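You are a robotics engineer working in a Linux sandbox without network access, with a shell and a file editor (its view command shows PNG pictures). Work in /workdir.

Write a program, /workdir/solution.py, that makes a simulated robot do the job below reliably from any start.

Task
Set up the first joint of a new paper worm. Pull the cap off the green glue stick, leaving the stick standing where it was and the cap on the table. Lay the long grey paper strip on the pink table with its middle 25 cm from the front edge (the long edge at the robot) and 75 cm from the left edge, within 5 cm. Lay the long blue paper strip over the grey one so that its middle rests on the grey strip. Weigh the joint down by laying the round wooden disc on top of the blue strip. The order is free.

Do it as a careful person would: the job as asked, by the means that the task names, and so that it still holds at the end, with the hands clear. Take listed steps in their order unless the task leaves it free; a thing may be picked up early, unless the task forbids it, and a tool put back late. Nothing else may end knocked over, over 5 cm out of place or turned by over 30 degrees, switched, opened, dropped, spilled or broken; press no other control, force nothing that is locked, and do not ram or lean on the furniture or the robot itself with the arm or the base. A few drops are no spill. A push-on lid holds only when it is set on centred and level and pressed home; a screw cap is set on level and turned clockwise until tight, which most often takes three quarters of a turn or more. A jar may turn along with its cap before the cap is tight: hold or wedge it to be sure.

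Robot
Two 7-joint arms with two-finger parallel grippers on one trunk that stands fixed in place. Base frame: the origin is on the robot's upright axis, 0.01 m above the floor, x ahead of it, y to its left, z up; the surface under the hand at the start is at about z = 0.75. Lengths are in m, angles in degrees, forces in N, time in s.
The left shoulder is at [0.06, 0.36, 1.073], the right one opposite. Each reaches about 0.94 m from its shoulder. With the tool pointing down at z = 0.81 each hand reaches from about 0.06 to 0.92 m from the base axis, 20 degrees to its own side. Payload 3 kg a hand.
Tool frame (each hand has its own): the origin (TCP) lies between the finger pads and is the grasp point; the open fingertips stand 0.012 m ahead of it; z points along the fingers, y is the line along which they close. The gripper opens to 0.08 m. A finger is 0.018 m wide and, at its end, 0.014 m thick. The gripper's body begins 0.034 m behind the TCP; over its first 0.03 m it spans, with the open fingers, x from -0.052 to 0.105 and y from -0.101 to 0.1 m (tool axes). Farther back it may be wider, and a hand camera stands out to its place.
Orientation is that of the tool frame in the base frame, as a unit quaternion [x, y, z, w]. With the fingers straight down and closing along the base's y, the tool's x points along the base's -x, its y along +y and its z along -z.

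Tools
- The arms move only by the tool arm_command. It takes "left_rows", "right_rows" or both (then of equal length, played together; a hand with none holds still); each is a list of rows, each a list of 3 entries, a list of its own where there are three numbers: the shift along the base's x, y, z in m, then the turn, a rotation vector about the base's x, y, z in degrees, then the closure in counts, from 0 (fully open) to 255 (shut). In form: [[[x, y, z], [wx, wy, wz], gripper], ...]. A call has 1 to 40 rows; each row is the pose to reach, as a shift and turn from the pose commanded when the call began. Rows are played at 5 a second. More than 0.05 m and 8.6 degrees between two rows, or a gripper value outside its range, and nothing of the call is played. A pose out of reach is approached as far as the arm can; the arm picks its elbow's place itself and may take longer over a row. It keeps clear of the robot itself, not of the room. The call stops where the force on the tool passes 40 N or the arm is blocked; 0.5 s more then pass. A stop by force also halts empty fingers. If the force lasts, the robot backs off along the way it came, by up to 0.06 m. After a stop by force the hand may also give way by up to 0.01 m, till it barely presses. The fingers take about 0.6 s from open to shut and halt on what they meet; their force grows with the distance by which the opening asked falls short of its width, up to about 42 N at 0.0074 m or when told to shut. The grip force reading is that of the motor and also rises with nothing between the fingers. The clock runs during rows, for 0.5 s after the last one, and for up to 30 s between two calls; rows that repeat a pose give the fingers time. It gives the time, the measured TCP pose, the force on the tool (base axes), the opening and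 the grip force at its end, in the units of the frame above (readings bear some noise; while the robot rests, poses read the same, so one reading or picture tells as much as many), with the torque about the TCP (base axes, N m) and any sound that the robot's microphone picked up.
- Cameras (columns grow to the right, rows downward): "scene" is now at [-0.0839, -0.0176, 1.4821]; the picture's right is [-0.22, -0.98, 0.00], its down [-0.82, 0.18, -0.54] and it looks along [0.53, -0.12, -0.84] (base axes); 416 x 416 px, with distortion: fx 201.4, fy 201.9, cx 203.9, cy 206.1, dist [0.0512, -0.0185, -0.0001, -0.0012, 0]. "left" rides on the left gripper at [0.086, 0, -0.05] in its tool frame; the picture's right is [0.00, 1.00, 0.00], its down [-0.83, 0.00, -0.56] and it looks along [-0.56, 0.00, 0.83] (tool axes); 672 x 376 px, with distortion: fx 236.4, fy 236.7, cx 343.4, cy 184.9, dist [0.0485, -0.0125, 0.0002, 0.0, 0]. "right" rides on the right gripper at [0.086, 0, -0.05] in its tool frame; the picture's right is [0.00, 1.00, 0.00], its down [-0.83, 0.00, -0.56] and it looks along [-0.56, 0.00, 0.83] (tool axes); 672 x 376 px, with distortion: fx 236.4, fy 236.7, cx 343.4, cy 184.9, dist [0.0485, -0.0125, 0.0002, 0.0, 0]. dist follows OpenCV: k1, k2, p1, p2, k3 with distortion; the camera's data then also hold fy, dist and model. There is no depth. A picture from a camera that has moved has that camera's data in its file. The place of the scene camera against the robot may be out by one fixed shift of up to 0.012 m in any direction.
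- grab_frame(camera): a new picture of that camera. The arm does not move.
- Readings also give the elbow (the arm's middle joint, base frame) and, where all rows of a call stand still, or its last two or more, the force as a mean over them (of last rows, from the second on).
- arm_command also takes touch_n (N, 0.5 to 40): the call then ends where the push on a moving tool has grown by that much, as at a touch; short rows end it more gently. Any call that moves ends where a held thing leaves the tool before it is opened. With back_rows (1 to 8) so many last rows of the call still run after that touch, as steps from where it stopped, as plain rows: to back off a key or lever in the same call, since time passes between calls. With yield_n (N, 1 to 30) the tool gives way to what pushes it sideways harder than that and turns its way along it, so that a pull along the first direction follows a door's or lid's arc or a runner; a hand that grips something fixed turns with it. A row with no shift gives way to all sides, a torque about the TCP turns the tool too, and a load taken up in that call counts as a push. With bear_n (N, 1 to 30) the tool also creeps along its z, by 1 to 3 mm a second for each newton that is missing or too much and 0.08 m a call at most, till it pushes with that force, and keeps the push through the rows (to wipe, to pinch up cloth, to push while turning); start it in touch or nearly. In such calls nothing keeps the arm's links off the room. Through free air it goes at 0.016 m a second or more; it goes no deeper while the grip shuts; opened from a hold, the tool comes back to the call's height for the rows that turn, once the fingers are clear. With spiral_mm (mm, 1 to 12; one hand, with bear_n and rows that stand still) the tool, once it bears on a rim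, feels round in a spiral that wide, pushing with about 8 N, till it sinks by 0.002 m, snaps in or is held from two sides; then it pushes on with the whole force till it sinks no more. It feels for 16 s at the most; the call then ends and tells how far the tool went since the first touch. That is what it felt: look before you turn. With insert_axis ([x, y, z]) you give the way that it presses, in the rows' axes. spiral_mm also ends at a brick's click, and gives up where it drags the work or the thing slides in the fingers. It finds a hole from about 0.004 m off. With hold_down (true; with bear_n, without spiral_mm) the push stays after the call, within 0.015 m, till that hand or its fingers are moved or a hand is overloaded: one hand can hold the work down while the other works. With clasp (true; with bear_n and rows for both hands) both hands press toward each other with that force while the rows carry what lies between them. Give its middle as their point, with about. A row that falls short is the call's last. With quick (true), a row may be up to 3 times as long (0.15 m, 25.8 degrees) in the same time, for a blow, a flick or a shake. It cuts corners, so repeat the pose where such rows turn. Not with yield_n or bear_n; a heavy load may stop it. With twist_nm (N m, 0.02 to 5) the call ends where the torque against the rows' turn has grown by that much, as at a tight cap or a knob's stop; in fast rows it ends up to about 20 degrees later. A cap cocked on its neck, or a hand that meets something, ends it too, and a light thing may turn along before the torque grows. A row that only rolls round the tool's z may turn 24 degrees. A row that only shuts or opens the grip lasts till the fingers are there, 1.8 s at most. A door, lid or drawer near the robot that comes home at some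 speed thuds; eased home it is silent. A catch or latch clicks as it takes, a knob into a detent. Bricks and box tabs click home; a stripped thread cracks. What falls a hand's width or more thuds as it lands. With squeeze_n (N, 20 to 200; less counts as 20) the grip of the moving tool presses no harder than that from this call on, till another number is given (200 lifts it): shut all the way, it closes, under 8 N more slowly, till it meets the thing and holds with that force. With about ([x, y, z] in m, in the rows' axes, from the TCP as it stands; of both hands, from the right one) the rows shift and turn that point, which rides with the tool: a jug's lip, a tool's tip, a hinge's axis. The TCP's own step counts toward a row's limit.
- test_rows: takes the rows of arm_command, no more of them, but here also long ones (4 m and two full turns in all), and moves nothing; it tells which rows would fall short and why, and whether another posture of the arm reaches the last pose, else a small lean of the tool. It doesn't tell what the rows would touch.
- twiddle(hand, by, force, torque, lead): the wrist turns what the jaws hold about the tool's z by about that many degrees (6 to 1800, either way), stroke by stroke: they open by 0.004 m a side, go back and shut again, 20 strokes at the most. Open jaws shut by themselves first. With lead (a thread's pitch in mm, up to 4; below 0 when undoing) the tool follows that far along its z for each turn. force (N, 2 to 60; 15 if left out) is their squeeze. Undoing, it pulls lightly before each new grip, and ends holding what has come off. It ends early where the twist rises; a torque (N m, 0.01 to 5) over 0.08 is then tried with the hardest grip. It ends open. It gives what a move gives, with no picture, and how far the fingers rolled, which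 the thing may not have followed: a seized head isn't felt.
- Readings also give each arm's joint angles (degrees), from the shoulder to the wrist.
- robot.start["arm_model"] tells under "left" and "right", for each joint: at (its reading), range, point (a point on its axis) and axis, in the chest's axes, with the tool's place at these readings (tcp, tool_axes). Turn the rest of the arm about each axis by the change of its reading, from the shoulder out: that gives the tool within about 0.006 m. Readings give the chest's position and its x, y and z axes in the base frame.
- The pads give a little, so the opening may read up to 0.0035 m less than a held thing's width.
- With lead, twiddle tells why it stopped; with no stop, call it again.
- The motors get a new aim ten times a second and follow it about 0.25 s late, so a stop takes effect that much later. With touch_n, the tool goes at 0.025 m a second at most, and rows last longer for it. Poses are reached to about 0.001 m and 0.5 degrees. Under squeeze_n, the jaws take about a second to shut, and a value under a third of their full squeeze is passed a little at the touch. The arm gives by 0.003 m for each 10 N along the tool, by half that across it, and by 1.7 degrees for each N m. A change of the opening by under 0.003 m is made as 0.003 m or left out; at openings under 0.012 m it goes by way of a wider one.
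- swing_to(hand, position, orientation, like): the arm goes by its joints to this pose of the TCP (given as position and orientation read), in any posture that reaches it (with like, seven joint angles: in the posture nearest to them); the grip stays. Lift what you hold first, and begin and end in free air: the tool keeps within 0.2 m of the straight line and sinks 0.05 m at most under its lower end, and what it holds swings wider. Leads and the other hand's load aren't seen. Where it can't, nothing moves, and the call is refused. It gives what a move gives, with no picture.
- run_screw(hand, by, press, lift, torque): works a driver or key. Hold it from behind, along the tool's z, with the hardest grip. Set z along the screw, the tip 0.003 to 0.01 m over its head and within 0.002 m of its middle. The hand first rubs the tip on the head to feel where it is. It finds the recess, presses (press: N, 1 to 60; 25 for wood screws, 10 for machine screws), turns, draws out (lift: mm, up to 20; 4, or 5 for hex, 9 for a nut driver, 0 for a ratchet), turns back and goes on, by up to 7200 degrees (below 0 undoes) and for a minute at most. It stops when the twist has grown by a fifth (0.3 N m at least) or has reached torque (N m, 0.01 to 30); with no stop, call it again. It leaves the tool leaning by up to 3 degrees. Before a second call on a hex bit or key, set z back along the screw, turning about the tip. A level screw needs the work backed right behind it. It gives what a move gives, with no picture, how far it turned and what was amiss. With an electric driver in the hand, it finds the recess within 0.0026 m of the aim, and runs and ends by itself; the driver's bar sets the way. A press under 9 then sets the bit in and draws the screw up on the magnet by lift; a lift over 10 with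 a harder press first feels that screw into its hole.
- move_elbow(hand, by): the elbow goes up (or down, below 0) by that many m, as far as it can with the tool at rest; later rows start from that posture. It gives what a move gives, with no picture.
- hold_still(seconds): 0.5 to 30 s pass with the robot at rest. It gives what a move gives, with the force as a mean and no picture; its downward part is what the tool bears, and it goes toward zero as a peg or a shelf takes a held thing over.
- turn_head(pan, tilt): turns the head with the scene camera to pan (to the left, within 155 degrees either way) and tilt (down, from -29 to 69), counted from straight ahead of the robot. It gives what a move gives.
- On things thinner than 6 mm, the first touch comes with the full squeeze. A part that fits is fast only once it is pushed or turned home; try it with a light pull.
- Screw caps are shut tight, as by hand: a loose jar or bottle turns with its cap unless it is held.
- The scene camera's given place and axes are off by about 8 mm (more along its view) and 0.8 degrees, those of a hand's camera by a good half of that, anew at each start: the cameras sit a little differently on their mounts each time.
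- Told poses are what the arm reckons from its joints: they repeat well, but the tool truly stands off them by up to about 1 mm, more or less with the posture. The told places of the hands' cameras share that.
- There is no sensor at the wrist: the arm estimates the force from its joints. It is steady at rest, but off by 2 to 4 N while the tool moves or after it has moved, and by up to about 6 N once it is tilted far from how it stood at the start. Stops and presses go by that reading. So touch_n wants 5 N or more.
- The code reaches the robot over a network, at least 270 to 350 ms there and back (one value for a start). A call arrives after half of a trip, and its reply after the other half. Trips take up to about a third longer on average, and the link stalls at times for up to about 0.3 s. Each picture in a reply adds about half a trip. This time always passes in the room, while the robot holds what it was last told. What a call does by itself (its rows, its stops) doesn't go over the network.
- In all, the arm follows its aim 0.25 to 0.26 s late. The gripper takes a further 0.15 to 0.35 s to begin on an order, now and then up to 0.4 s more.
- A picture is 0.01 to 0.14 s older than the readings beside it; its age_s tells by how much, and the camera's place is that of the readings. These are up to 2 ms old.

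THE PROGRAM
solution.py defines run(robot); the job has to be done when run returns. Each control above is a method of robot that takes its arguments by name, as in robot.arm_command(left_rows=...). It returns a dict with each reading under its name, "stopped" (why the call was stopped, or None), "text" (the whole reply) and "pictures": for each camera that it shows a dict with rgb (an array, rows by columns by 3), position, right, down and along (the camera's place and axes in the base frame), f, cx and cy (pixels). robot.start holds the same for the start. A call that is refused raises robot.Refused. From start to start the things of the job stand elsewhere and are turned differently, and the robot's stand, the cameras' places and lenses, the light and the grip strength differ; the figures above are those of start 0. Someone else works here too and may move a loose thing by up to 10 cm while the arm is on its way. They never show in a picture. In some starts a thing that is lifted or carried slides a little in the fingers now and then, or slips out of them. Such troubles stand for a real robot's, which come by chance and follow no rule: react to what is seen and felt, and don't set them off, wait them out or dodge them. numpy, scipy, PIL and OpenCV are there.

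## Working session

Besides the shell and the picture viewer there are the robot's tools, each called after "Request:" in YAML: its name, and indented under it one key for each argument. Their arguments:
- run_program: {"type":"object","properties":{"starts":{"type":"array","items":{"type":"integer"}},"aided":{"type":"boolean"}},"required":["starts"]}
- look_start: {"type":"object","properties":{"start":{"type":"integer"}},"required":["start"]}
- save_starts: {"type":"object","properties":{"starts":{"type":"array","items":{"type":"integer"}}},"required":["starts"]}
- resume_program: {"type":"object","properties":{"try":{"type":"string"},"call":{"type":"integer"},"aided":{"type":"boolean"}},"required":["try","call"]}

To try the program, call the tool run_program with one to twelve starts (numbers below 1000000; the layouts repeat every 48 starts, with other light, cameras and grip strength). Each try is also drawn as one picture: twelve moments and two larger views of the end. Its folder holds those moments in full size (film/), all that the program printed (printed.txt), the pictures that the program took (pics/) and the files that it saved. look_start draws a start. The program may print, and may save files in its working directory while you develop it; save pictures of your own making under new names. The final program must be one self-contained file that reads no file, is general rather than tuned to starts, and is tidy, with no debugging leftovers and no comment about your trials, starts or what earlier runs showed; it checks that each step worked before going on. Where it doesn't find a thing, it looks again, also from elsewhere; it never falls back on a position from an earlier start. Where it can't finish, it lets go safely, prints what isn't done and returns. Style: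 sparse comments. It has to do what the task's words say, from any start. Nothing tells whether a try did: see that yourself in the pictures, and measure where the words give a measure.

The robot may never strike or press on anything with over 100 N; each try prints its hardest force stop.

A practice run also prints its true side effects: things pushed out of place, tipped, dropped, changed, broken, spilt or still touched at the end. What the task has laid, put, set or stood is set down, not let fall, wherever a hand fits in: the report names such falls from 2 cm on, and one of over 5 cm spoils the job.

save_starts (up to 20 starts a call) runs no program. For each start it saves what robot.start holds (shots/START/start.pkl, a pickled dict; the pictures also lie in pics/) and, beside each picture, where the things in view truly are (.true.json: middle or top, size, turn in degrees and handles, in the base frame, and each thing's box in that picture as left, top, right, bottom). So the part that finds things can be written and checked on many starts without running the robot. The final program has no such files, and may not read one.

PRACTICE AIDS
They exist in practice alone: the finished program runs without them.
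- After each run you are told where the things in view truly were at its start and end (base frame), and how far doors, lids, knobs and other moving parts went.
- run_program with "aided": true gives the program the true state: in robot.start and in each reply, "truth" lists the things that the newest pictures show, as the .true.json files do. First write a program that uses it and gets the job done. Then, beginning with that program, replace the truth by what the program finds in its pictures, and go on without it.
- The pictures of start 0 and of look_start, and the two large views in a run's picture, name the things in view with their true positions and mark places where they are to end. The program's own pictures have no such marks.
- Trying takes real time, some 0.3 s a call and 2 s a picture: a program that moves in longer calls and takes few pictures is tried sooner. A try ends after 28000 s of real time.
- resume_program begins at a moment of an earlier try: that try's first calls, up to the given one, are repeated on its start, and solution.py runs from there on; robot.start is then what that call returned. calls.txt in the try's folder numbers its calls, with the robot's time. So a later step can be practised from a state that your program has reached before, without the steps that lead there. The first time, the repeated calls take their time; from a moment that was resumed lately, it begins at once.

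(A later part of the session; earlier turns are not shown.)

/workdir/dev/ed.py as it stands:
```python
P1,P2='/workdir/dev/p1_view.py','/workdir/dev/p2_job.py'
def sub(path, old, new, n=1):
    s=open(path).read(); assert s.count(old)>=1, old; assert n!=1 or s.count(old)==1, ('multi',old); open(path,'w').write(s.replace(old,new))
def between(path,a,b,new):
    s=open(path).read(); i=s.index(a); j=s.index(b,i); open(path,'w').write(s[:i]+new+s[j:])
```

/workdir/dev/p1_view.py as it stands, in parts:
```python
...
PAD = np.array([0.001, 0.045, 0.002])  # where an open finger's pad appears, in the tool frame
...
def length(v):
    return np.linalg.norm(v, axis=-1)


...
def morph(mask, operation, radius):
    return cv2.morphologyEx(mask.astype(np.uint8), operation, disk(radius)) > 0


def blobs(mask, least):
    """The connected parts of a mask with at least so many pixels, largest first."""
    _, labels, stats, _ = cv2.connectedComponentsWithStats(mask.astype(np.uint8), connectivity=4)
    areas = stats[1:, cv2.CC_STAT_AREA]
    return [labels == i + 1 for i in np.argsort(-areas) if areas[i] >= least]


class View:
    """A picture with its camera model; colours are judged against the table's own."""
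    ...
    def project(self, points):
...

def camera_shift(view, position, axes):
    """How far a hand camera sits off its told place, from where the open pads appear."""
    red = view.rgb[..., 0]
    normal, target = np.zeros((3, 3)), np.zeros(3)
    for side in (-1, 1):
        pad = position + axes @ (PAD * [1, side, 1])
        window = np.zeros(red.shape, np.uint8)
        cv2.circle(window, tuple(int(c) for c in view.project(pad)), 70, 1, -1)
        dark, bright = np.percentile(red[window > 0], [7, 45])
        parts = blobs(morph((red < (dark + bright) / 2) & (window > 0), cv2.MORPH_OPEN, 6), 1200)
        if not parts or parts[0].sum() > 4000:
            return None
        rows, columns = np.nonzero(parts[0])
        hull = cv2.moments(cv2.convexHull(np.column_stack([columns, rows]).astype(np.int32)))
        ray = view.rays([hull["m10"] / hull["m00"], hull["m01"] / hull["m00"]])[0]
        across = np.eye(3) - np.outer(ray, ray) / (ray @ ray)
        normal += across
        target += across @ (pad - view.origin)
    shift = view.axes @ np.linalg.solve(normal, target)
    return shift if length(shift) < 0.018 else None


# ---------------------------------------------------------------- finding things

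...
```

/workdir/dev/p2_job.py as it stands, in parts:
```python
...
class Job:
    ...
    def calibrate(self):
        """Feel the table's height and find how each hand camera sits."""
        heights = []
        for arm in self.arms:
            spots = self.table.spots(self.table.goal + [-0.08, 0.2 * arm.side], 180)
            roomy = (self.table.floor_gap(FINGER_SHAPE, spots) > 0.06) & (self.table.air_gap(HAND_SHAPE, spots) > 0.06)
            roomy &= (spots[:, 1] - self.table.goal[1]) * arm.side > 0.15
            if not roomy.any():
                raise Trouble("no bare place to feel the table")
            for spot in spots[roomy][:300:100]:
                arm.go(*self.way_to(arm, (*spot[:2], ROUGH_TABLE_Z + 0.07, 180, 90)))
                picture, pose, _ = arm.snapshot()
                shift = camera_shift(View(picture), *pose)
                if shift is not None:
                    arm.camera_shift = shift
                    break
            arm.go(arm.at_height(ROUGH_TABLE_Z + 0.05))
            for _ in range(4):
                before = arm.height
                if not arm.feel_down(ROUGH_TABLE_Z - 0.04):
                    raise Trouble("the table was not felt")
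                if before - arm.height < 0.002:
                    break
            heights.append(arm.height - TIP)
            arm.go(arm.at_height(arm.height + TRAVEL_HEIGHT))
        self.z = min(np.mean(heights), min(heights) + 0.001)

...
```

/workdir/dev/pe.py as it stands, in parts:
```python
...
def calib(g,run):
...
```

```bash
cd /workdir && sed -n 520,810p dev/p2_job.py; cat dev/p9_dev.py dev/build.sh dev/tl.sh dev/ed.py dev/rp.py dev/pe.py
```

```text
            if all(slides):
                return None if stays else goal, wait, slides
        raise Trouble("no room to cross the strips")

    def make_way(self, *slides):
        """Put aside a thing that lies where the slides pass; tells whether there was one."""
        if not all(slides):
            raise Trouble("no free way for the strips")
        swept = np.vstack([placed(slide.shape, along_route(slide.route)).reshape(-1, 2) for slide in slides])
        for name in RADIUS:
            if self.table.things_gap(swept, [name]).min() < 0.03:
                self.put_aside(name, swept)
                return True
        return False

    def advance_joint(self):
        """Take the next step toward the weighted joint."""
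        if not self.joint_known():
            raise Trouble("a part of the joint is missing")
        grey, blue = self.things["grey"], self.things["blue"]
        if self.grey_laid() and self.blue_laid():
            self.carry("disc")
        elif self.crossed():
            name, other = ("blue", "grey") if self.grey_laid() else ("grey", "blue")
            goal = np.append(grey[:2] if name == "blue" else self.table.goal, self.things[name][2])
            if not self.make_way(self.plan_slide(name, goal, RADIUS, [other])):
                self.slide(name, goal, [other])
        elif self.grey_laid() and self.lined_up():
            if not self.make_way(Slide(None, [(*blue[:2], grey[2]), grey], strip_shape())):
                self.bridge()
        else:
            goal, wait, slides = self.plan_joint()
            if not self.make_way(*slides):
                self.slide(*(("blue", wait) if goal is None else ("grey", goal)))

    # the round things

    def put_aside(self, name, swept):
        at = self.things[name]
        spots = self.table.spots(at, 180)
        spots = spots[(self.table.floor_gap(POINT_SHAPE, spots, [name]) > 0.07)
                      & (self.table.air_gap(POINT_SHAPE, spots) > 0.14)
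                      & (self.nearer_arm(at).stretch(spots) < EASY_REACH - 0.05)]
        for spot in spots:
            if length(swept - spot[:2]).min() > 0.1:
                self.carry(name, spot[:2])
                return
        raise Trouble(f"no place for the {name}")

    def grasp_yaw(self, arm, name, yaws):
        """Of the given yaws, the one that leaves the open hand most room."""
        at = self.things[name]
        poses = np.column_stack([np.tile(at, (len(yaws), 1)), yaws])
        air = self.table.air_gap(HAND_SHAPE, poses)
        floor = self.table.floor_gap(FINGER_SHAPE, poses, [name])
        merit = 3 * np.minimum(air, 0.025) + np.minimum(floor, 0.015) - 6e-5 * np.abs(yaws - arm.easy_yaw(at))
        if air[merit.argmax()] < 0.002:
            raise Trouble(f"no room for the hand at the {name}")
        return yaws[merit.argmax()]

    def carry(self, name, spot=None):
        """Carry a round thing low over the table to a spot, or with none to the blue strip's middle."""
        at = self.things[name]
        arm = self.nearer_arm(at, self.things["blue"] if spot is None else spot)
        yaws = arm.easy_yaw(at) + np.arange(-130, 131, 5)
        self.hover(arm, (*at, self.grasp_yaw(arm, name, yaws)))
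        if self.look(arm, name):
            return
        yaw, blue = self.grasp_yaw(arm, name, yaws), self.things["blue"]
        if spot is None:
            easy = np.clip(yaw, *(arm.easy_yaw(blue) + np.array([-40, 40])))
            end = (*blue[:2], nearest_turn(blue[2] + 45, easy, 90))
        else:
            end = (*spot, np.clip(yaw, *(arm.easy_yaw(spot) + np.array([-80, 80]))))
        route = self.table.route((*self.things[name], yaw), end)
        if route is None:
            raise Trouble(f"no free way for the {name}")
        self.pick(arm, name, yaw)
        height = self.z + TIP + CARRY_HEIGHT
        try:
            arm.go(arm.at_height(height), step=0.005)
            arm.go(*[(x, y, height, angle, 90) for x, y, angle in route[1:]], step=0.02, turn=6)
            if spot is None:
                self.centre_on_joint(arm)
            self.put_down(arm)
            changed = JOINT if spot is None else [name]
        except Slipped:
            print(f"the {name} slipped out")
            changed = [name]
        self.rise(arm)
        self.look(arm, *changed)

    def centre_on_joint(self, arm):
        view = arm.view()
        seen = {name: recentre(view, name, self.things[name], self.z) for name in STRIP_WIDTH}
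        self.things.update({name: strip for name, strip in seen.items() if strip is not None})
        arm.go((*crossing(self.things["grey"], self.things["blue"]), *arm.pose[2:]))

    def pick(self, arm, name, yaw):
        at, low = self.things[name], self.z + TIP
        above = (*at, low + CARRY_HEIGHT, yaw, 90)
        arm.go((*at, self.z + TRAVEL_HEIGHT, yaw, 90), above, above, step=0.03)
        seen = self.table.find(arm.view(), name)
        if seen is None or length(seen - at) > 0.008:
            raise Trouble(f"the {name} is not between the fingers")
        arm.go((*seen, low + 0.009, yaw, 90))
        felt = arm.feel_down(low - 0.004)
        if arm.height > low + 0.004:
            raise Trouble(f"the fingers did not get down beside the {name}")
        arm.go(arm.at_height((arm.height if felt else low) + SKIM))
        if abs(arm.grip(0, 30) - 2 * RADIUS[name]) > 0.008:
            raise Trouble(f"the {name} was not caught")

    def put_down(self, arm):
        arm.feel_down(self.z + TIP - 0.003)
        arm.play(arm.at_height(max(arm.height, self.z + TIP + 2 * SKIM)))
        arm.grip(min(arm.opening + 0.014, OPEN))

    # the glue stick

    def stick_poses(self, yaw, lean):
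        """Poses that hold the body (right hand) and the cap (left hand) from opposite sides."""
        body = np.array([*(self.stick - 0.002 * heading(yaw)), self.z + 0.048, yaw, 20])
        cap = np.array([*self.stick, self.z + CAP_GRIP_HEIGHT, yaw, 90 + lean])
        return body, cap

    @staticmethod
    def beside(pose, away, up):
        return pose + [*(away * heading(pose[3])), up, 0, 0]

    def plan_pull(self):
        for lean in (45, 52):
            for yaw in (110, 100, 120, 90, 130, 80, 140, 70):
                body, cap = self.stick_poses(yaw, lean)
                if (self.table.air_gap(PULL_SHAPE, (*self.stick, yaw)) > 0.005
                        and self.right.reaches(self.beside(body, -0.06, 0.1), self.beside(body, -0.05, 0.02), body)
                        and self.left.reaches(self.beside(cap, 0.06, 0.07), self.beside(cap, -0.005, 0))):
                    return yaw, lean
        raise Trouble("the glue stick is not within reach of both hands")

    def cap_spot(self, yaw):
        spots = self.table.spots(self.stick + 0.075 * heading(yaw), yaw)
        good = ((self.table.floor_gap(CAP_SHAPE, spots) > 0.012) & (self.table.air_gap(LEANING_SHAPE, spots) > 0.012)
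                & ((spots[:, :2] - self.stick) @ heading(yaw) > 0.06) & (self.left.stretch(spots) < FULL_REACH + 0.04))
        if not good.any():
            raise Trouble("no place for the cap")
        return spots[good][0, :2]

    def sight_stick(self, within=0.02):
        seen = fit_cap(self.right.view(), self.stick, self.z + CAPPED_HEIGHT)
        if seen is None or length(seen - self.stick) > within:
            raise Trouble("the capped glue stick is not where it was")
        self.stick = seen

    def uncap(self):
        left, right = self.arms
        if self.table.stick is None:
            raise Trouble("the glue stick is missing")
        self.stick = self.table.stick
        for arm in self.arms:
            self.park(arm)
        yaw, lean = self.plan_pull()
        spot = self.cap_spot(yaw)
        left.closure = right.closure = Arm.counts(0.06)
        for away, up in ((-0.06, 0.1), (-0.045, 0.02)):
            pose = self.beside(self.stick_poses(yaw, lean)[0], away, up)
            right.go(pose, pose, step=0.03)
            self.sight_stick()
        body, cap = self.stick_poses(yaw, lean)
        try:
            right.go(self.beside(body, -0.03, 0), body, step=0.008)
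            self.sight_stick(0.008)
            if abs(right.grip(0) - 2 * STICK_RADIUS) > 0.005:
                raise Trouble("the glue stick was not caught")
            left.go(self.beside(cap, 0.07, 0.07), self.beside(cap, 0.04, 0))
            left.go(cap, step=0.008)
            self.pull(cap)
            self.set_cap_down(spot, yaw)
        finally:
            if length(left.pose[:2] - self.stick) < 0.06:
                if not self.uncapped:
                    left.grip(0.06)
                left.play(self.beside(left.pose, 0.07, 0), step=0.015)
            self.release_stick(body)

    def pull(self, cap):
        left = self.left
        if abs(left.grip(0) - 2 * CAP_RADIUS) > 0.005:
            raise Trouble("the cap was not caught")
        stopped = left.play(self.beside(cap, 0, 0.03), step=0.002)
        view = left.view()
        below = left.measured()[0] + np.append(STICK_RADIUS * heading(cap[3]), 0) - np.outer((0.019, 0.021, 0.023), UP)
        followed = view.share(view.coloured("green"), below) > 0.5
        if left.holding and (stopped or followed):
            left.play(cap, step=0.003, touch_n=25)
            raise Trouble("the cap did not come off")
        if not left.holding:
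            left.grip(0.06)
            left.go(self.beside(left.pose, 0.07, 0), step=0.015)
            self.uncapped = fit_cap(self.right.view(), self.stick, self.z + CAPPED_HEIGHT) is None
            raise Trouble("the cap slipped out")
        self.uncapped = True

    def set_cap_down(self, spot, yaw):
        """Stand the cap on the table; the hand is tipped just enough for its camera to clear."""
        left = self.left
        tip = np.radians(left.pose[4] - CAP_DOWN_PITCH)
        under = (CAP_GRIP_HEIGHT - CAPPED_HEIGHT + CAP_HEIGHT) * np.cos(tip) + CAP_RADIUS * np.sin(tip)
        down = np.array([*spot, self.z + under + 0.0005, yaw, CAP_DOWN_PITCH])
        left.go(self.beside(left.pose, 0.04, -0.005), self.beside(down, 0, 0.05), self.beside(down, 0, 0.008),
                step=0.025, squeeze_n=20)
        left.feel_down(down[2])
        left.grip(0.03)
        left.grip(0.05)
        self.rise(left)

    def release_stick(self, body):
        right = self.right
        if right.holding:
            right.feel_down(body[2] - 0.012)
        right.grip(0.03)
        right.grip(0.06)
        right.go(self.beside(right.pose, -0.03, 0.004), self.beside(body, -0.05, 0.02), step=0.01)
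        right.go(self.beside(body, -0.06, 0.1))

    # the whole

    def joint_known(self):
        return all(name in self.things for name in JOINT)

    def joint_done(self):
        return self.joint_known() and self.grey_laid() and self.blue_laid() and self.disc_laid()

    def cap_laid(self):
        if "cap" not in self.things:
            return False
        cap = self.things["cap"][None]
        return self.table.things_gap(cap, JOINT)[0] > 0.018 and self.table.grid.read(self.table.low, cap)[0] > 0.03

    def open_points(self):
        if self.table is None:
            return ["everything"]
        known = self.joint_known()
        checks = {"the cap is off the glue stick": self.uncapped,
                  "the glue stick stands in its place": self.table.stick_stands,
                  "the cap is on the bare table": self.cap_laid(),
                  "the grey strip is in its place": known and self.grey_laid(),
                  "the blue strip's middle is on the grey one": known and self.blue_laid(),
                  "the disc is on the joint": known and self.disc_laid()}
        return [point for point, done in checks.items() if not done]

    def persist(self, step, done, tries):
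        """Repeat a step until it is done, looking round afresh after any trouble."""
        troubles = 0
        for _ in range(4 * tries):
            if done() or troubles == tries:
                return
            try:
                step()
            except (Trouble, self.robot.Refused) as trouble:
                print("trouble:", trouble)
                self.let_go()
                self.survey(turns=min(troubles + 1, 3))
                troubles += 1

    def work(self):
        shots = self.survey(rough=True)
        self.calibrate()
        self.survey(shots)
        self.persist(self.advance_joint, self.joint_done, 6)
        self.persist(self.uncap, lambda: self.uncapped, 4)
        if "cap" not in self.things:
            self.survey()
        self.persist(lambda: self.put_aside("cap", self.stick[None]),
                     lambda: "cap" not in self.things or self.cap_laid(), 3)
        self.persist(self.advance_joint, self.joint_done, 3)


def run(robot):
    job = Job(robot)
    try:
        job.work()
    except (Trouble, robot.Refused) as trouble:
        print("giving up:", trouble)
    finally:
        job.let_go()
    undone = job.open_points()
    print("not done: " + "; ".join(undone) if undone else "done")


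# ---- dev wrapper
_run = run
class _Spy:
    def __init__(s, r):
        s.r = r; s.start = r.start; s.Refused = r.Refused; s.f = open('log.txt', 'w'); s.n = 0; s.last = {}; s.calls = []
    def __getattr__(s, n):
        def call(**k):
            import traceback
            o = getattr(s.r, n)(**k); s.n += 1
            h = 'left' if 'left_rows' in k or k.get('camera') == 'left' else 'right'
            st = '/'.join(f.name for f in traceback.extract_stack()[:-1] if f.filename.endswith('solution.py') and f.name not in ('run', 'work', 'persist', 'play', 'advance_joint'))
            print(s.n, o.get('time_s'), st, h[0], o.get(h + '_position'), o.get(h + '_contact_force'), o.get(h + '_opening'), (o.get('stopped') or '')[:70], o['text'][:200] if n == 'test_rows' else '', file=s.f)
            s.calls.append((n, k, o))
            for t in o.get('truth', []):
                nm = t['name']
                if nm == 'paper strip':
                    c = np.array(t['own_corners']); nm = 'grey' if np.sort(length(c - np.roll(c, 1, 0)))[:2].sum() > 0.055 else 'blue'
                elif nm not in ('wooden disc', 'glue cap', 'glue stick'): continue
                v = np.array([*t['centre'], t.get('top_z', 0)])
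                if nm not in s.last or length(v - s.last[nm]) > 0.0025:
                    s.last[nm] = v; print('      TRUE', nm, t['centre'], t.get('top_z', t.get('tilt')), file=s.f)
            s.f.flush()
            return o
        return call
def run(robot):
    import pickle, builtins
    spy = _Spy(robot)
    def p(*a, **k):
        builtins.print(*a, **k)
        if 'file' not in k: builtins.print('  >>', *a, file=spy.f)
    globals()['print'] = p
    try: _run(spy)
    finally: pickle.dump((robot.start, spy.calls), open('calls.pkl', 'wb'))
cd /workdir; if [ "$1" = final ]; then cat dev/p1_view.py dev/p2_job.py > solution.py; else cat dev/p1_view.py dev/p2_job.py dev/p9_dev.py $1 > solution.py; fi; python3 -m py_compile solution.py
# tl.sh run before after maxcount
grep -v snapshot runs/$1/log.txt | cut -c1-150 | grep -B${2:-6} -A${3:-0} -m${4:-9} '>> trouble'
P1,P2='/workdir/dev/p1_view.py','/workdir/dev/p2_job.py'
def sub(path, old, new, n=1):
    s=open(path).read(); assert s.count(old)>=1, old; assert n!=1 or s.count(old)==1, ('multi',old); open(path,'w').write(s.replace(old,new))
def between(path,a,b,new):
    s=open(path).read(); i=s.index(a); j=s.index(b,i); open(path,'w').write(s[:i]+new+s[j:])
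# offline helpers: rebuild views / replay a run
import pickle, sys, numpy as np, cv2
def lib(path=None):
    g = {'__name__': 'sol'}
    src = open(path).read().split('# ---- dev wrapper')[0] if path else open('/workdir/dev/p1_view.py').read() + open('/workdir/dev/p2_job.py').read()
    open('/tmp/_sol.py', 'w').write(src)
    exec(compile(src, '/tmp/_sol.py', 'exec'), g)
    return g
class End(BaseException): pass
class Fake:
    class Refused(Exception): pass
    def __init__(s, run, upto):
        s.start, s.calls = pickle.load(open(f'{run}/calls.pkl', 'rb')); s.i = 0; s.upto = upto
    def __getattr__(s, n):
        def call(**k):
            if s.i >= min(s.upto, len(s.calls)): raise End()
            m, kk, o = s.calls[s.i]; s.i += 1
            if m != n: print('diverged at', s.i, m, n); raise End()
            return o
        return call
def replay(run, upto, own=True):
    g = lib(f'{run}/solution.py' if own else None)
    r = Fake(run, upto); job = g['Job'](r)
    try: job.work()
    except End: pass
    return g, job, r
def draw(g, job, marks=(), scale=3):
    t = job.table; xy = t.grid.xy
    im = np.zeros(xy.shape[:2] + (3,), np.uint8)
    im[t.high > 0] = (110, 110, 110); im[t.low > 0] = (190, 190, 240)
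    for n, c in (('grey', (60, 60, 60)), ('blue', (255, 120, 0)), ('disc', (80, 170, 220))):
        im[t.things_gap(xy, [n]) <= 0] = c
    im = cv2.resize(im, None, fx=scale, fy=scale, interpolation=cv2.INTER_NEAREST)
    def px(p): c = (np.array(p[:2]) - t.grid.low) / t.grid.step * scale + scale / 2; return int(c[1]), int(c[0])
    cv2.drawMarker(im, px(t.goal), (0, 0, 255), 0, 10)
    for p, r, c in marks: cv2.circle(im, px(p), max(1, int(r / t.grid.step * scale)), c, 1)
    return im[::-1, ::-1].copy()
def views_of(g, run, idx, shifts=None):
    """views of the grab_frame calls with the given log numbers"""
    from scipy.spatial.transform import Rotation
    s, calls = pickle.load(open(f'{run}/calls.pkl', 'rb')); out = []
    for i in idx:
        n, k, o = calls[i - 1]; h = k['camera']
        j = i - 1
        while h + '_position' not in calls[j][2]: j -= 1
        r = calls[j][2]
        v = g['View'](o['pictures'][h], (shifts or {}).get(h, (0, 0, 0)))
        v.hide_fingers(np.array(r[h + '_position']), Rotation.from_quat(r[h + '_orientation']).as_matrix(), r[h + '_opening'])
        out.append(v)
    return out
# perception errors over all pictures of aided runs
import sys; sys.path.insert(0,'/workdir/dev')
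from rp import *
from multiprocessing import Pool
def truth(o,g):
    T={}
    for t in o.get('truth',[]):
        nm=t['name']
        if nm=='paper strip':
            c=np.array(t['own_corners']); nm='grey' if np.sort(g['length'](c-np.roll(c,1,0)))[:2].sum()>0.055 else 'blue'
        elif nm=='wooden disc': nm='disc'
        T[nm]=t
    return T
def calib(g,run):
    from scipy.spatial.transform import Rotation
    s,calls=pickle.load(open(f'{run}/calls.pkl','rb')); log={int(l.split()[0]):l.split()[2] for l in open(f'{run}/log.txt') if l[0].isdigit()}
    sh={}
    for i,st in log.items():
        if st.startswith('calibrate') and calls[i-1][0]=='grab_frame':
            h=calls[i-1][1]['camera']; r=calls[i-2][2]
            x=g['camera_shift'](g['View'](calls[i-1][2]['pictures'][h]),np.array(r[h+'_position']),Rotation.from_quat(r[h+'_orientation']).as_matrix())
            if x is not None: sh[h]=x
    z=[t for t in s['truth'] if 'table' in t['name']][0]
    z=[v for k,v in z.items() if k in('centre','top')][0][2]
    return calls,log,sh,z
G=lib()
def one(run):
    g=G; calls,log,sh,z=calib(g,run); out=[]; errs=[]
    idx=[i for i in log if calls[i-1][0]=='grab_frame' and ('look' in log[i] or 'tour' in log[i])][:45]
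    for i,v in zip(idx,views_of(g,run,idx,sh)):
        T=truth(calls[i-1][2],g)
        for n in ('grey','blue','disc'):
            on=lambda xy:np.ones(np.shape(xy)[:-1],bool)
            at=g['find_disc'](v,z,on) if n=='disc' else g['find_strip'](v,n,z,on)
            if at is not None:
                e=(at[:2]-T[n]['centre'][:2])*1000 if n in T else np.array([999,999])
                errs.append(np.hypot(*e))
                if np.hypot(*e)>5: out.append(f'{run} {i} {log[i]} {n} {e.round(1)}')
    return out,errs
if __name__=='__main__':
    E=[]
    for o,e in Pool(6).map(one,sys.argv[1:]): E+=e; print('\n'.join(o)) if o else 0
    print(len(E),np.percentile(E,[50,90,99]).round(1))
```

```bash
cd /workdir && ls runs | tail -20; python3 dev/pe.py runs/014_start12 runs/014_start7 2>&1 | cut -c1-220 | head -60; cat runs/014_start12/printed.txt | head -30
```

```text
012_start18
012_start31
012_start4
012_start9
013_start0
013_start18
013_start2
013_start3
013_start31
013_start4
013_start5
013_start6
014_start10
014_start11
014_start12
014_start13
014_start3
014_start5
014_start7
014_start8
runs/014_start12 6 survey/tour/snapshot blue [-5.4  1.7]
runs/014_start12 8 survey/tour/snapshot grey [-6.3 -3.2]
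runs/014_start12 8 survey/tour/snapshot blue [-7.6  8.4]
runs/014_start12 29 slide/look/view/snapshot blue [ 2.8 19.2]
runs/014_start12 33 slide/look/view/snapshot blue [ 3. 19.]
runs/014_start12 43 slide/look/view/snapshot blue [ 3.5 19.6]
runs/014_start12 45 slide/look/view/snapshot grey [13.1 12.9]
runs/014_start12 61 bridge/look/view/snapshot disc [ 8. 18.]
runs/014_start12 62 bridge/look/view/snapshot disc [ 7.9 18. ]
runs/014_start12 64 bridge/look/view/snapshot blue [-12.1   6. ]
runs/014_start12 64 bridge/look/view/snapshot disc [-1.  24.1]
runs/014_start12 68 bridge/look/view/snapshot disc [ 7.6 18.3]
runs/014_start12 69 bridge/look/view/snapshot disc [ 7.7 18.4]
runs/014_start12 71 bridge/look/view/snapshot grey [-4.6  2.3]
runs/014_start12 71 bridge/look/view/snapshot blue [-12.7   5.6]
runs/014_start12 71 bridge/look/view/snapshot disc [-2.3 23.9]
runs/014_start12 81 survey/tour/snapshot blue [-4.6  2.2]
runs/014_start12 83 survey/tour/snapshot blue [-6.   6.6]
runs/014_start12 87 survey/tour/snapshot grey [-5.2 -4. ]
runs/014_start12 87 survey/tour/snapshot blue [-7.2 -5. ]
runs/014_start12 91 survey/tour/snapshot blue [-5.9  3.6]
runs/014_start12 91 survey/tour/snapshot disc [ 2.3 16.3]
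runs/014_start12 96 bridge/look/view/snapshot disc [ 7.7 18.2]
runs/014_start12 97 bridge/look/view/snapshot disc [ 7.7 17.9]
runs/014_start12 99 bridge/look/view/snapshot blue [-13.    5.8]
runs/014_start12 99 bridge/look/view/snapshot disc [-2.  23.2]
runs/014_start12 109 survey/tour/snapshot blue [-4.7  1.9]
runs/014_start12 111 survey/tour/snapshot blue [-6.   6.5]
runs/014_start12 115 survey/tour/snapshot grey [-5.3 -3.9]
runs/014_start12 115 survey/tour/snapshot blue [-7.8 -4.2]
runs/014_start12 119 survey/tour/snapshot blue [-5.9  4. ]
runs/014_start12 119 survey/tour/snapshot disc [ 2.1 16.2]
runs/014_start12 124 bridge/look/view/snapshot disc [ 7.5 18.3]
runs/014_start12 125 bridge/look/view/snapshot disc [ 7.5 18.1]
runs/014_start12 127 bridge/look/view/snapshot blue [-13.4   5.8]
runs/014_start12 127 bridge/look/view/snapshot disc [-2.1 23.7]
runs/014_start7 8 survey/tour/snapshot blue [-5.3  3.4]
runs/014_start7 46 bridge/look/view/snapshot grey [-3.4  5.2]
runs/014_start7 46 bridge/look/view/snapshot blue [-3.5  3.8]
runs/014_start7 46 bridge/look/view/snapshot disc [-2.2  7.3]
runs/014_start7 59 bridge/look/view/snapshot disc [-1.5  6.1]
runs/014_start7 61 bridge/look/view/snapshot grey [0.6 6.1]
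118 [ 3.5 19.6 24. ]
trouble: the blue strip is not under the fingers
trouble: the blue strip is not under the fingers
trouble: the blue strip is not under the fingers
trouble: the blue strip did not arch
trouble: the blue strip is not under the fingers
trouble: the blue strip is not under the fingers
trouble: the cap did not come off
trouble: the cap did not come off
trouble: the cap did not come off
trouble: the cap did not come off
trouble: the blue strip is not under the fingers
trouble: the blue strip did not arch
trouble: the blue strip is not under the fingers
not done: the cap is off the glue stick; the cap is on the bare table; the blue strip's middle is on the grey one; the disc is on the joint
```

```bash
cd /workdir && cat > dev/c1.py <<'E'
import sys; sys.path.insert(0,'/workdir/dev')
from pe import *
from scipy.spatial.transform import Rotation
import glob
g=G
ims=[]
for run in sys.argv[1:]:
    calls,log,sh,z=calib(g,run)
    print(run,{k:(v*1000).round(1) for k,v in sh.items()})
    for i,st in log.items():
        if st.startswith('calibrate') and calls[i-1][0]=='grab_frame':
            h=calls[i-1][1]['camera']; r=calls[i-2][2]
            p=calls[i-1][2]['pictures'][h]
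            im=np.ascontiguousarray(p['rgb'][...,::-1]).copy()
            v=g['View'](p); pos=np.array(r[h+'_position']); ax=Rotation.from_quat(r[h+'_orientation']).as_matrix()
            for s in(-1,1):
                cv2.drawMarker(im,tuple(int(c) for c in v.project(pos+ax@(g['PAD']*[1,s,1]))),(0,255,0),0,10)
                if h in sh: cv2.drawMarker(im,tuple(int(c) for c in g['View'](p,sh[h]).project(pos+ax@(g['PAD']*[1,s,1]))),(0,255,255),0,10)
            ims.append(im)
if len(ims)%2: ims.append(ims[-1]*0)
cv2.imwrite('v/a.png',np.vstack([np.hstack(ims[i:i+2]) for i in range(0,min(len(ims),6),2)]))
E
python3 dev/c1.py runs/014_start12 runs/014_start7; python3 - <<'E'
import sys; sys.path.insert(0,'/workdir/dev')
from pe import *
import glob
for run in sorted(glob.glob('/workdir/runs/01[234]_*')):
    try:
        calls,log,sh,z=calib(G,run); print(run,{k:(v*1000).round(1) for k,v in sh.items()})
    except Exception as e: print(run,e)
E
```

```text
runs/014_start12 {'right': array([-0.1, -2.5,  3.2])}
runs/014_start7 {'left': array([-1.9, -0.9,  5. ]), 'right': array([ 1.9, -3.5, -2.3])}
/workdir/runs/012_start0 {'left': array([-0.1,  3.7,  3.6]), 'right': array([-6.6, -0.8, -3.3])}
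/workdir/runs/012_start1 {'left': array([-0.1, -5.6, -0.4]), 'right': array([-2.4,  4.9,  7.8])}
/workdir/runs/012_start18 {'left': array([-3.3,  2.9, -3.7]), 'right': array([ 0.1, -0.9, -3.1])}
/workdir/runs/012_start31 {'left': array([-3.4,  2.4,  3.9]), 'right': array([-0.1,  3.6,  0.3])}
/workdir/runs/012_start4 {'left': array([ 0.1, -1.3,  2.1]), 'right': array([ 0. ,  0.8, -6.9])}
/workdir/runs/012_start9 {'left': array([-0.6, -4.2,  1.2]), 'right': array([ 1. , -0.9,  3.4])}
/workdir/runs/013_start0 {'left': array([-0.3,  3.9,  3.6]), 'right': array([-6.9, -0.7, -2.9])}
/workdir/runs/013_start18 {'left': array([-3. ,  2.4, -3.3]), 'right': array([ 0.1, -0.8, -2.8])}
/workdir/runs/013_start2 {'left': array([ 0.4, -0. , -8.3]), 'right': array([-0.3,  3.7, -3.1])}
/workdir/runs/013_start3 {'left': array([-0. ,  3.2, 11.8]), 'right': array([ 0.9, -3.1, -7.2])}
/workdir/runs/013_start31 {'left': array([-3.5,  1.9,  3.4]), 'right': array([-0.1,  3.4,  0.9])}
/workdir/runs/013_start4 {'left': array([-0. , -1. ,  2.1]), 'right': array([ 0. ,  0.1, -7.3])}
/workdir/runs/013_start5 {'left': array([  1.2,   0.4, -14.7]), 'right': array([-7.5, -3.1,  7.2])}
/workdir/runs/013_start6 {'left': array([-5. , -2.7, 13.1]), 'right': array([ -1.4,  -4.3, -12.7])}
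/workdir/runs/014_start10 {'left': array([-0.5, -2.4, -1.4]), 'right': array([-4.1, -5.6,  1.9])}
/workdir/runs/014_start11 {'left': array([-1.1, -2.6,  4.9]), 'right': array([-5.9, -2.1,  0.4])}
/workdir/runs/014_start12 {'right': array([-0.1, -2.5,  3.2])}
/workdir/runs/014_start13 {'left': array([ 0.5,  2.2, -4.2]), 'right': array([ 1.8, -2.6,  0.9])}
/workdir/runs/014_start3 {'left': array([ 0. ,  3.4, 11.8]), 'right': array([ 0.4, -3. , -7.4])}
/workdir/runs/014_start5 {'left': array([  0.5,   1.1, -14.9]), 'right': array([-7.3, -3.3,  7.1])}
/workdir/runs/014_start7 {'left': array([-1.9, -0.9,  5. ]), 'right': array([ 1.9, -3.5, -2.3])}
/workdir/runs/014_start8 {'left': array([ 3. ,  3.1, -1.7]), 'right': array([ 0.1, -2.1,  3.4])}
```

View /workdir/v/a.png

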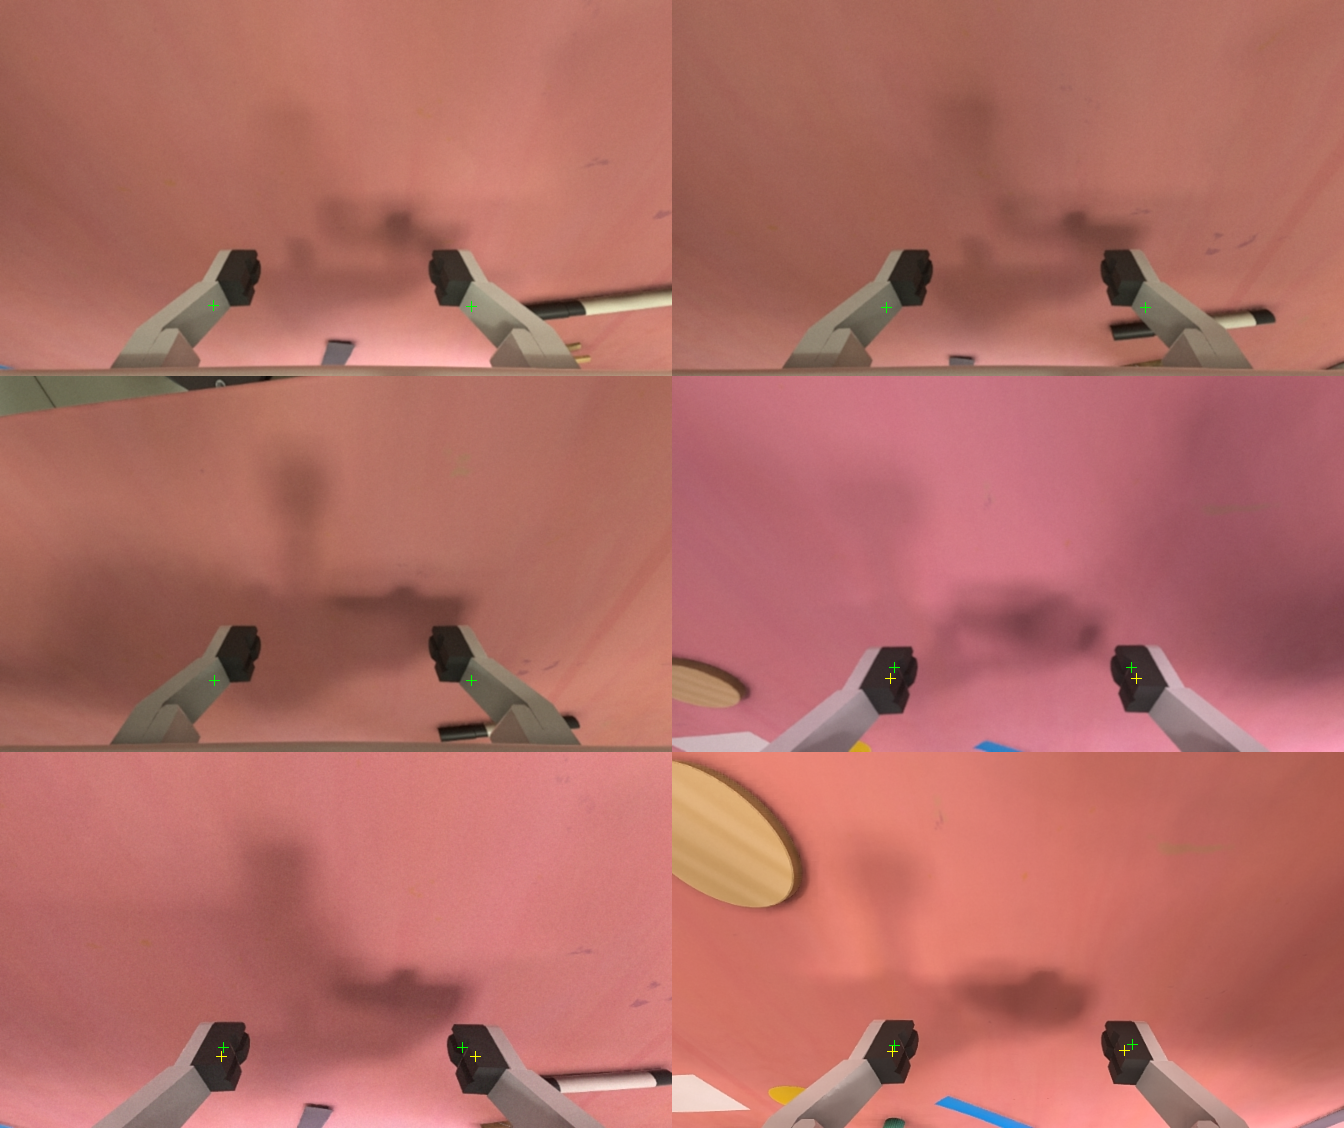

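```bash
cd /workdir && python3 - <<'E'
import sys; sys.path.insert(0,'/workdir/dev')
from ed import *
between(P1,'def camera_shift(','# ---------------------------------------------------------------- finding','''def pad_ray(view, pad):
    """The line of sight to the dark pad that appears near its expected place; or None."""
    red = view.rgb[..., 0]
    window = np.zeros(red.shape, np.uint8)
    cv2.circle(window, tuple(int(c) for c in view.project(pad)), 75, 1, -1)
    dark, bright = np.percentile(red[window > 0], [4, 45])
    parts = blobs(morph((red < (dark + bright) / 2) & (window > 0), cv2.MORPH_OPEN, 6), 700)
    if not parts or parts[0].sum() > 6000:
        return None
    hull = cv2.moments(cv2.convexHull(np.argwhere(parts[0])[:, ::-1].astype(np.int32)))
    ray = view.rays([hull["m10"] / hull["m00"], hull["m01"] / hull["m00"]])[0]
    return ray / length(ray)


def camera_shift(picture, position, axes):
    """How far a hand camera sits off its told place, from where the open pads appear; or None."""
    pads = position + PAD * [[1, -1, 1], [1, 1, 1]] @ axes.T
    shift = np.zeros(3)
    for _ in range(3):
        view = View(picture, shift)
        rays = [pad_ray(view, pad) for pad in pads]
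        if any(ray is None for ray in rays):
            return None
        across = [np.eye(3) - np.outer(ray, ray) for ray in rays]
        origin = np.linalg.solve(sum(across), sum(a @ pad for a, pad in zip(across, pads)))
        shift = shift + view.axes @ (origin - view.origin)
    miss = max(length(a @ (pad - origin)) for a, pad in zip(across, pads))
    return shift if miss < 0.0015 and length(shift) < 0.04 else None


''')
sub(P2,'camera_shift(View(picture), *pose)','camera_shift(picture, *pose)')
sub('/workdir/dev/pe.py',"g['View'](calls[i-1][2]['pictures'][h]),","calls[i-1][2]['pictures'][h],")
E
python3 - <<'E'
import sys; sys.path.insert(0,'/workdir/dev')
from pe import *
import glob
for run in sorted(glob.glob('/workdir/runs/01[234]_*')):
    try:
        calls,log,sh,z=calib(G,run); print(run,{k:(v*1000).round(1) for k,v in sh.items()})
    except Exception as e: print(run,e)
E
python3 dev/pe.py runs/014_start12 | tail -30
```

```text
/workdir/runs/012_start0 {'left': array([0. , 3.8, 3.4]), 'right': array([-6.6, -0.8, -3.3])}
/workdir/runs/012_start1 {'left': array([-0.1, -5.6, -0.4]), 'right': array([-2.4,  4.9,  7.8])}
/workdir/runs/012_start18 {'left': array([-3.3,  2.9, -3.7]), 'right': array([ 0.1, -0.9, -3.1])}
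/workdir/runs/012_start31 {'left': array([-3.4,  2.4,  3.9]), 'right': array([-0.1,  3.5,  0.3])}
/workdir/runs/012_start4 {'left': array([ 0.1, -1.4,  2.1]), 'right': array([ 0. ,  0.8, -6.9])}
/workdir/runs/012_start9 {'left': array([-0.6, -4.2,  1.2]), 'right': array([ 1. , -0.9,  3.4])}
/workdir/runs/013_start0 {'left': array([-0.3,  4. ,  3.4]), 'right': array([-6.9, -0.7, -2.9])}
/workdir/runs/013_start18 {'left': array([-3. ,  2.4, -3.3]), 'right': array([ 0.1, -0.8, -2.8])}
/workdir/runs/013_start2 {'left': array([ 0.4, -0. , -8.4]), 'right': array([-0.3,  3.7, -3.1])}
/workdir/runs/013_start3 {'left': array([-0. ,  3.2, 11.8]), 'right': array([ 0.9, -3.1, -7.2])}
/workdir/runs/013_start31 {'left': array([-3.5,  1.9,  3.4]), 'right': array([-0.1,  3.4,  0.9])}
/workdir/runs/013_start4 {'left': array([-0. , -1. ,  2.1]), 'right': array([ 0. ,  0.1, -7.3])}
/workdir/runs/013_start5 {'left': array([  1.2,   0.4, -14.5]), 'right': array([-7.6, -3.1,  7.6])}
/workdir/runs/013_start6 {'left': array([-5. , -4.6, 14. ]), 'right': array([ -1.4,  -4.3, -12.7])}
/workdir/runs/014_start10 {'left': array([-0.5, -2.4, -1.4]), 'right': array([-4.1, -5.6,  1.9])}
/workdir/runs/014_start11 {'left': array([-1.1, -2.6,  4.9])}
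/workdir/runs/014_start12 {'left': array([ -0.6,   2.3, -18.3]), 'right': array([-0.1, -2.5,  3.2])}
/workdir/runs/014_start13 {'left': array([ 0.5,  2.2, -4.2]), 'right': array([ 1.8, -2.5,  0.9])}
/workdir/runs/014_start3 {'left': array([ 0. ,  3.5, 11.8]), 'right': array([ 0.4, -3. , -7.4])}
/workdir/runs/014_start5 {'left': array([  0.5,   1.1, -14.8]), 'right': array([-7.4, -3.3,  7.4])}
/workdir/runs/014_start7 {'left': array([-2. , -0.9,  5.2]), 'right': array([ 1.9, -3.5, -2.3])}
/workdir/runs/014_start8 {'left': array([ 3. ,  3.1, -1.7]), 'right': array([ 0.1, -2.1,  3.3])}
runs/014_start12 6 survey/tour/snapshot blue [-5.4  1.7]
runs/014_start12 81 survey/tour/snapshot blue [-4.6  2.2]
runs/014_start12 87 survey/tour/snapshot grey [-5.2 -4. ]
runs/014_start12 87 survey/tour/snapshot blue [-7.2 -5. ]
runs/014_start12 109 survey/tour/snapshot blue [-4.7  1.9]
runs/014_start12 115 survey/tour/snapshot grey [-5.3 -3.9]
runs/014_start12 115 survey/tour/snapshot blue [-7.8 -4.2]
65 [2.8 4.8 8.8]
```

```bash
cd /workdir && sh dev/tl.sh 014_start7 12 2 3; grep -n "force\|giving" runs/014_start7/log.txt | cut -c1-200; cat runs/014_start7/printed.txt
```

```text
      TRUE blue [0.614, 0.051, 0.758] 0.772
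54 111.0 bridge/drag/go l [0.4428, 0.1429, 0.7687] [3.0, -1.1, 9.6] 0.0722  
      TRUE blue [0.445, 0.14, 0.758] 0.772
55 113.1 bridge/grip l [0.4426, 0.1426, 0.7688] [0.6, 0.3, -1.0] 0.08  
      TRUE blue [0.446, 0.141, 0.756] 0.758
56 114.5 bridge/rise l [0.4407, 0.145, 0.7808] [0.1, 0.2, -0.7] 0.08  
57 116.3 bridge/rise/go l [0.4404, 0.1453, 0.896] [0.2, 0.6, 0.1] 0.08  
58 118.0 bridge/look/stand_back l [0.455, 0.1376, 1.0064] [-0.7, 1.1, -0.7] 0.08  
60 121.1 bridge/look/stand_back l [0.425, 0.2238, 1.0055] [0.7, -0.1, 0.3] 0.08  
62 125.6 carry/hover/go l [0.3109, -0.1495, 0.8965] [-0.2, 0.3, 0.6] 0.08  
64 129.1 carry/pick/go l [0.3123, -0.1516, 0.7822] [1.3, 0.6, 0.8] 0.08  
      TRUE wooden disc [0.281, -0.235, 0.759] 0
  >> trouble: the disc is not between the fingers
66 131.3 let_go/rise l [0.3122, -0.1518, 0.7942] [1.3, 1.0, -1.7] 0.08  
67 132.9 let_go/rise/go l [0.3124, -0.1521, 0.8967] [0.6, -1.5, -0.9] 0.08  
68 138.4 survey/tour l [0.419, 0.3003, 1.1001] [-0.5, 0.0, -0.4] 0.08  
70 141.9 survey/tour r [0.38, -0.1801, 1.1004] [0.2, -0.3, 0.2] 0.08  
72 145.7 survey/tour r [0.5791, -0.4206, 1.0503] [-0.7, -0.4, 1.4] 0.08  
74 149.8 survey/tour l [0.5192, 0.1701, 1.1003] [0.1, 0.8, 0.5] 0.08  
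76 155.4 carry/hover/park/go l [0.3307, 0.5608, 1.0362] [0.9, -0.1, 0.1] 0.08  
77 161.8 carry/hover/go r [0.2824, -0.2332, 0.8969] [0.1, -0.9, -0.3] 0.08  
79 163.8 carry/pick/go r [0.2823, -0.2341, 0.8968] [-0.1, -0.4, 0.3] 0.08  
  >> trouble: the right hand did not arrive (out of reach)
80 168.0 survey/tour l [0.4195, 0.3007, 1.0999] [-0.2, 0.3, 0.7] 0.08  
82 171.2 survey/tour r [0.3804, -0.1803, 1.0999] [-1.2, -1.3, -0.1] 0.08  
84 174.9 survey/tour r [0.58, -0.4206, 1.0497] [0.4, -1.9, 1.0] 0.08  
86 179.0 survey/tour l [0.5196, 0.1697, 1.1] [-0.9, 2.4, 0.2] 0.08  
88 182.6 survey/tour l [0.3789, 0.2404, 1.1399] [1.5, -0.1, 0.9] 0.08  
90 186.0 survey/tour r [0.3403, -0.2402, 1.1395] [0.3, -0.7, 0.3] 0.08  
92 189.8 survey/tour r [0.5403, -0.4807, 1.09] [-0.9, -0.8, 0.4] 0.08  
94 193.8 survey/tour l [0.4794, 0.1104, 1.1396] [-1.0, 0.7, 1.2] 0.08  
96 201.0 carry/hover/park/go l [0.33, 0.5612, 1.036] [1.1, -1.1, 2.3] 0.08  
97 206.2 carry/hover/go r [0.2816, -0.2341, 0.8949] [-1.4, 0.6, -0.1] 0.08  
99 208.3 carry/pick/go r [0.2837, -0.234, 0.8771] [-0.3, 0.6, 0.5] 0.08  
  >> trouble: the right hand did not arrive (out of reach)
100 210.6 let_go/rise r [0.2841, -0.2329, 0.8888] [0.0, -0.8, -1.4] 0.08  
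101 211.7 let_go/rise/go r [0.2834, -0.2341, 0.8954] [-0.5, -0.5, -1.4] 0.08  
17:12 25.9 calibrate/feel_down l [0.3621, 0.3575, 0.7679] [0.2, 1.1, 1.5] 0.08 stopped in row 24 (left hand): the force on the tool passed its limit  
18:13 27.2 calibrate/feel_down l [0.362, 0.3575, 0.7679] [0.2, 1.4, 1.7] 0.08 stopped in row 2 (left hand): the force on the tool changed by as much 
23:18 40.4 calibrate/feel_down r [0.3745, -0.0254, 0.7679] [-1.7, 0.0, -0.2] 0.08 stopped in row 25 (right hand): the force on the tool changed by as mu 
24:19 41.9 calibrate/feel_down r [0.3743, -0.0259, 0.7679] [-1.2, 0.5, -0.6] 0.08 stopped in row 3 (right hand): the force on the tool changed by as muc 
31:26 59.3 slide/press/feel_down l [0.709, 0.2943, 0.7686] [0.6, -0.8, 1.0] 0.08 stopped in row 14 (left hand): the force on the tool changed by as muc 
42:36 79.8 slide/press/feel_down l [0.6557, 0.0029, 0.7689] [-0.8, 0.3, 1.2] 0.08 stopped in row 12 (left hand): the force on the tool changed by as muc 
57:49 100.7 bridge/press/feel_down l [0.6114, 0.0559, 0.7688] [0.7, 0.7, 0.3] 0.08 stopped in row 13 (left hand): the force on the tool changed by as muc 
258:236 498.8 uncap/release_stick/feel_down r [0.6292, -0.1653, 0.8039] [-0.2, -2.1, 1.3] 0.0209 stopped in row 4 (right hand): the force on the tool changed by as muc 
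280:  >> giving up: row 1 steps farther than a row can; nothing moved
trouble: the disc is not between the fingers
trouble: the right hand did not arrive (out of reach)
trouble: the right hand did not arrive (out of reach)
trouble: the right hand did not arrive (out of reach)
trouble: the right hand did not arrive (out of reach)
trouble: the right hand did not arrive (out of reach)
trouble: the right hand did not arrive (out of reach)
giving up: row 1 steps farther than a row can; nothing moved
not done: the disc is on the joint
```

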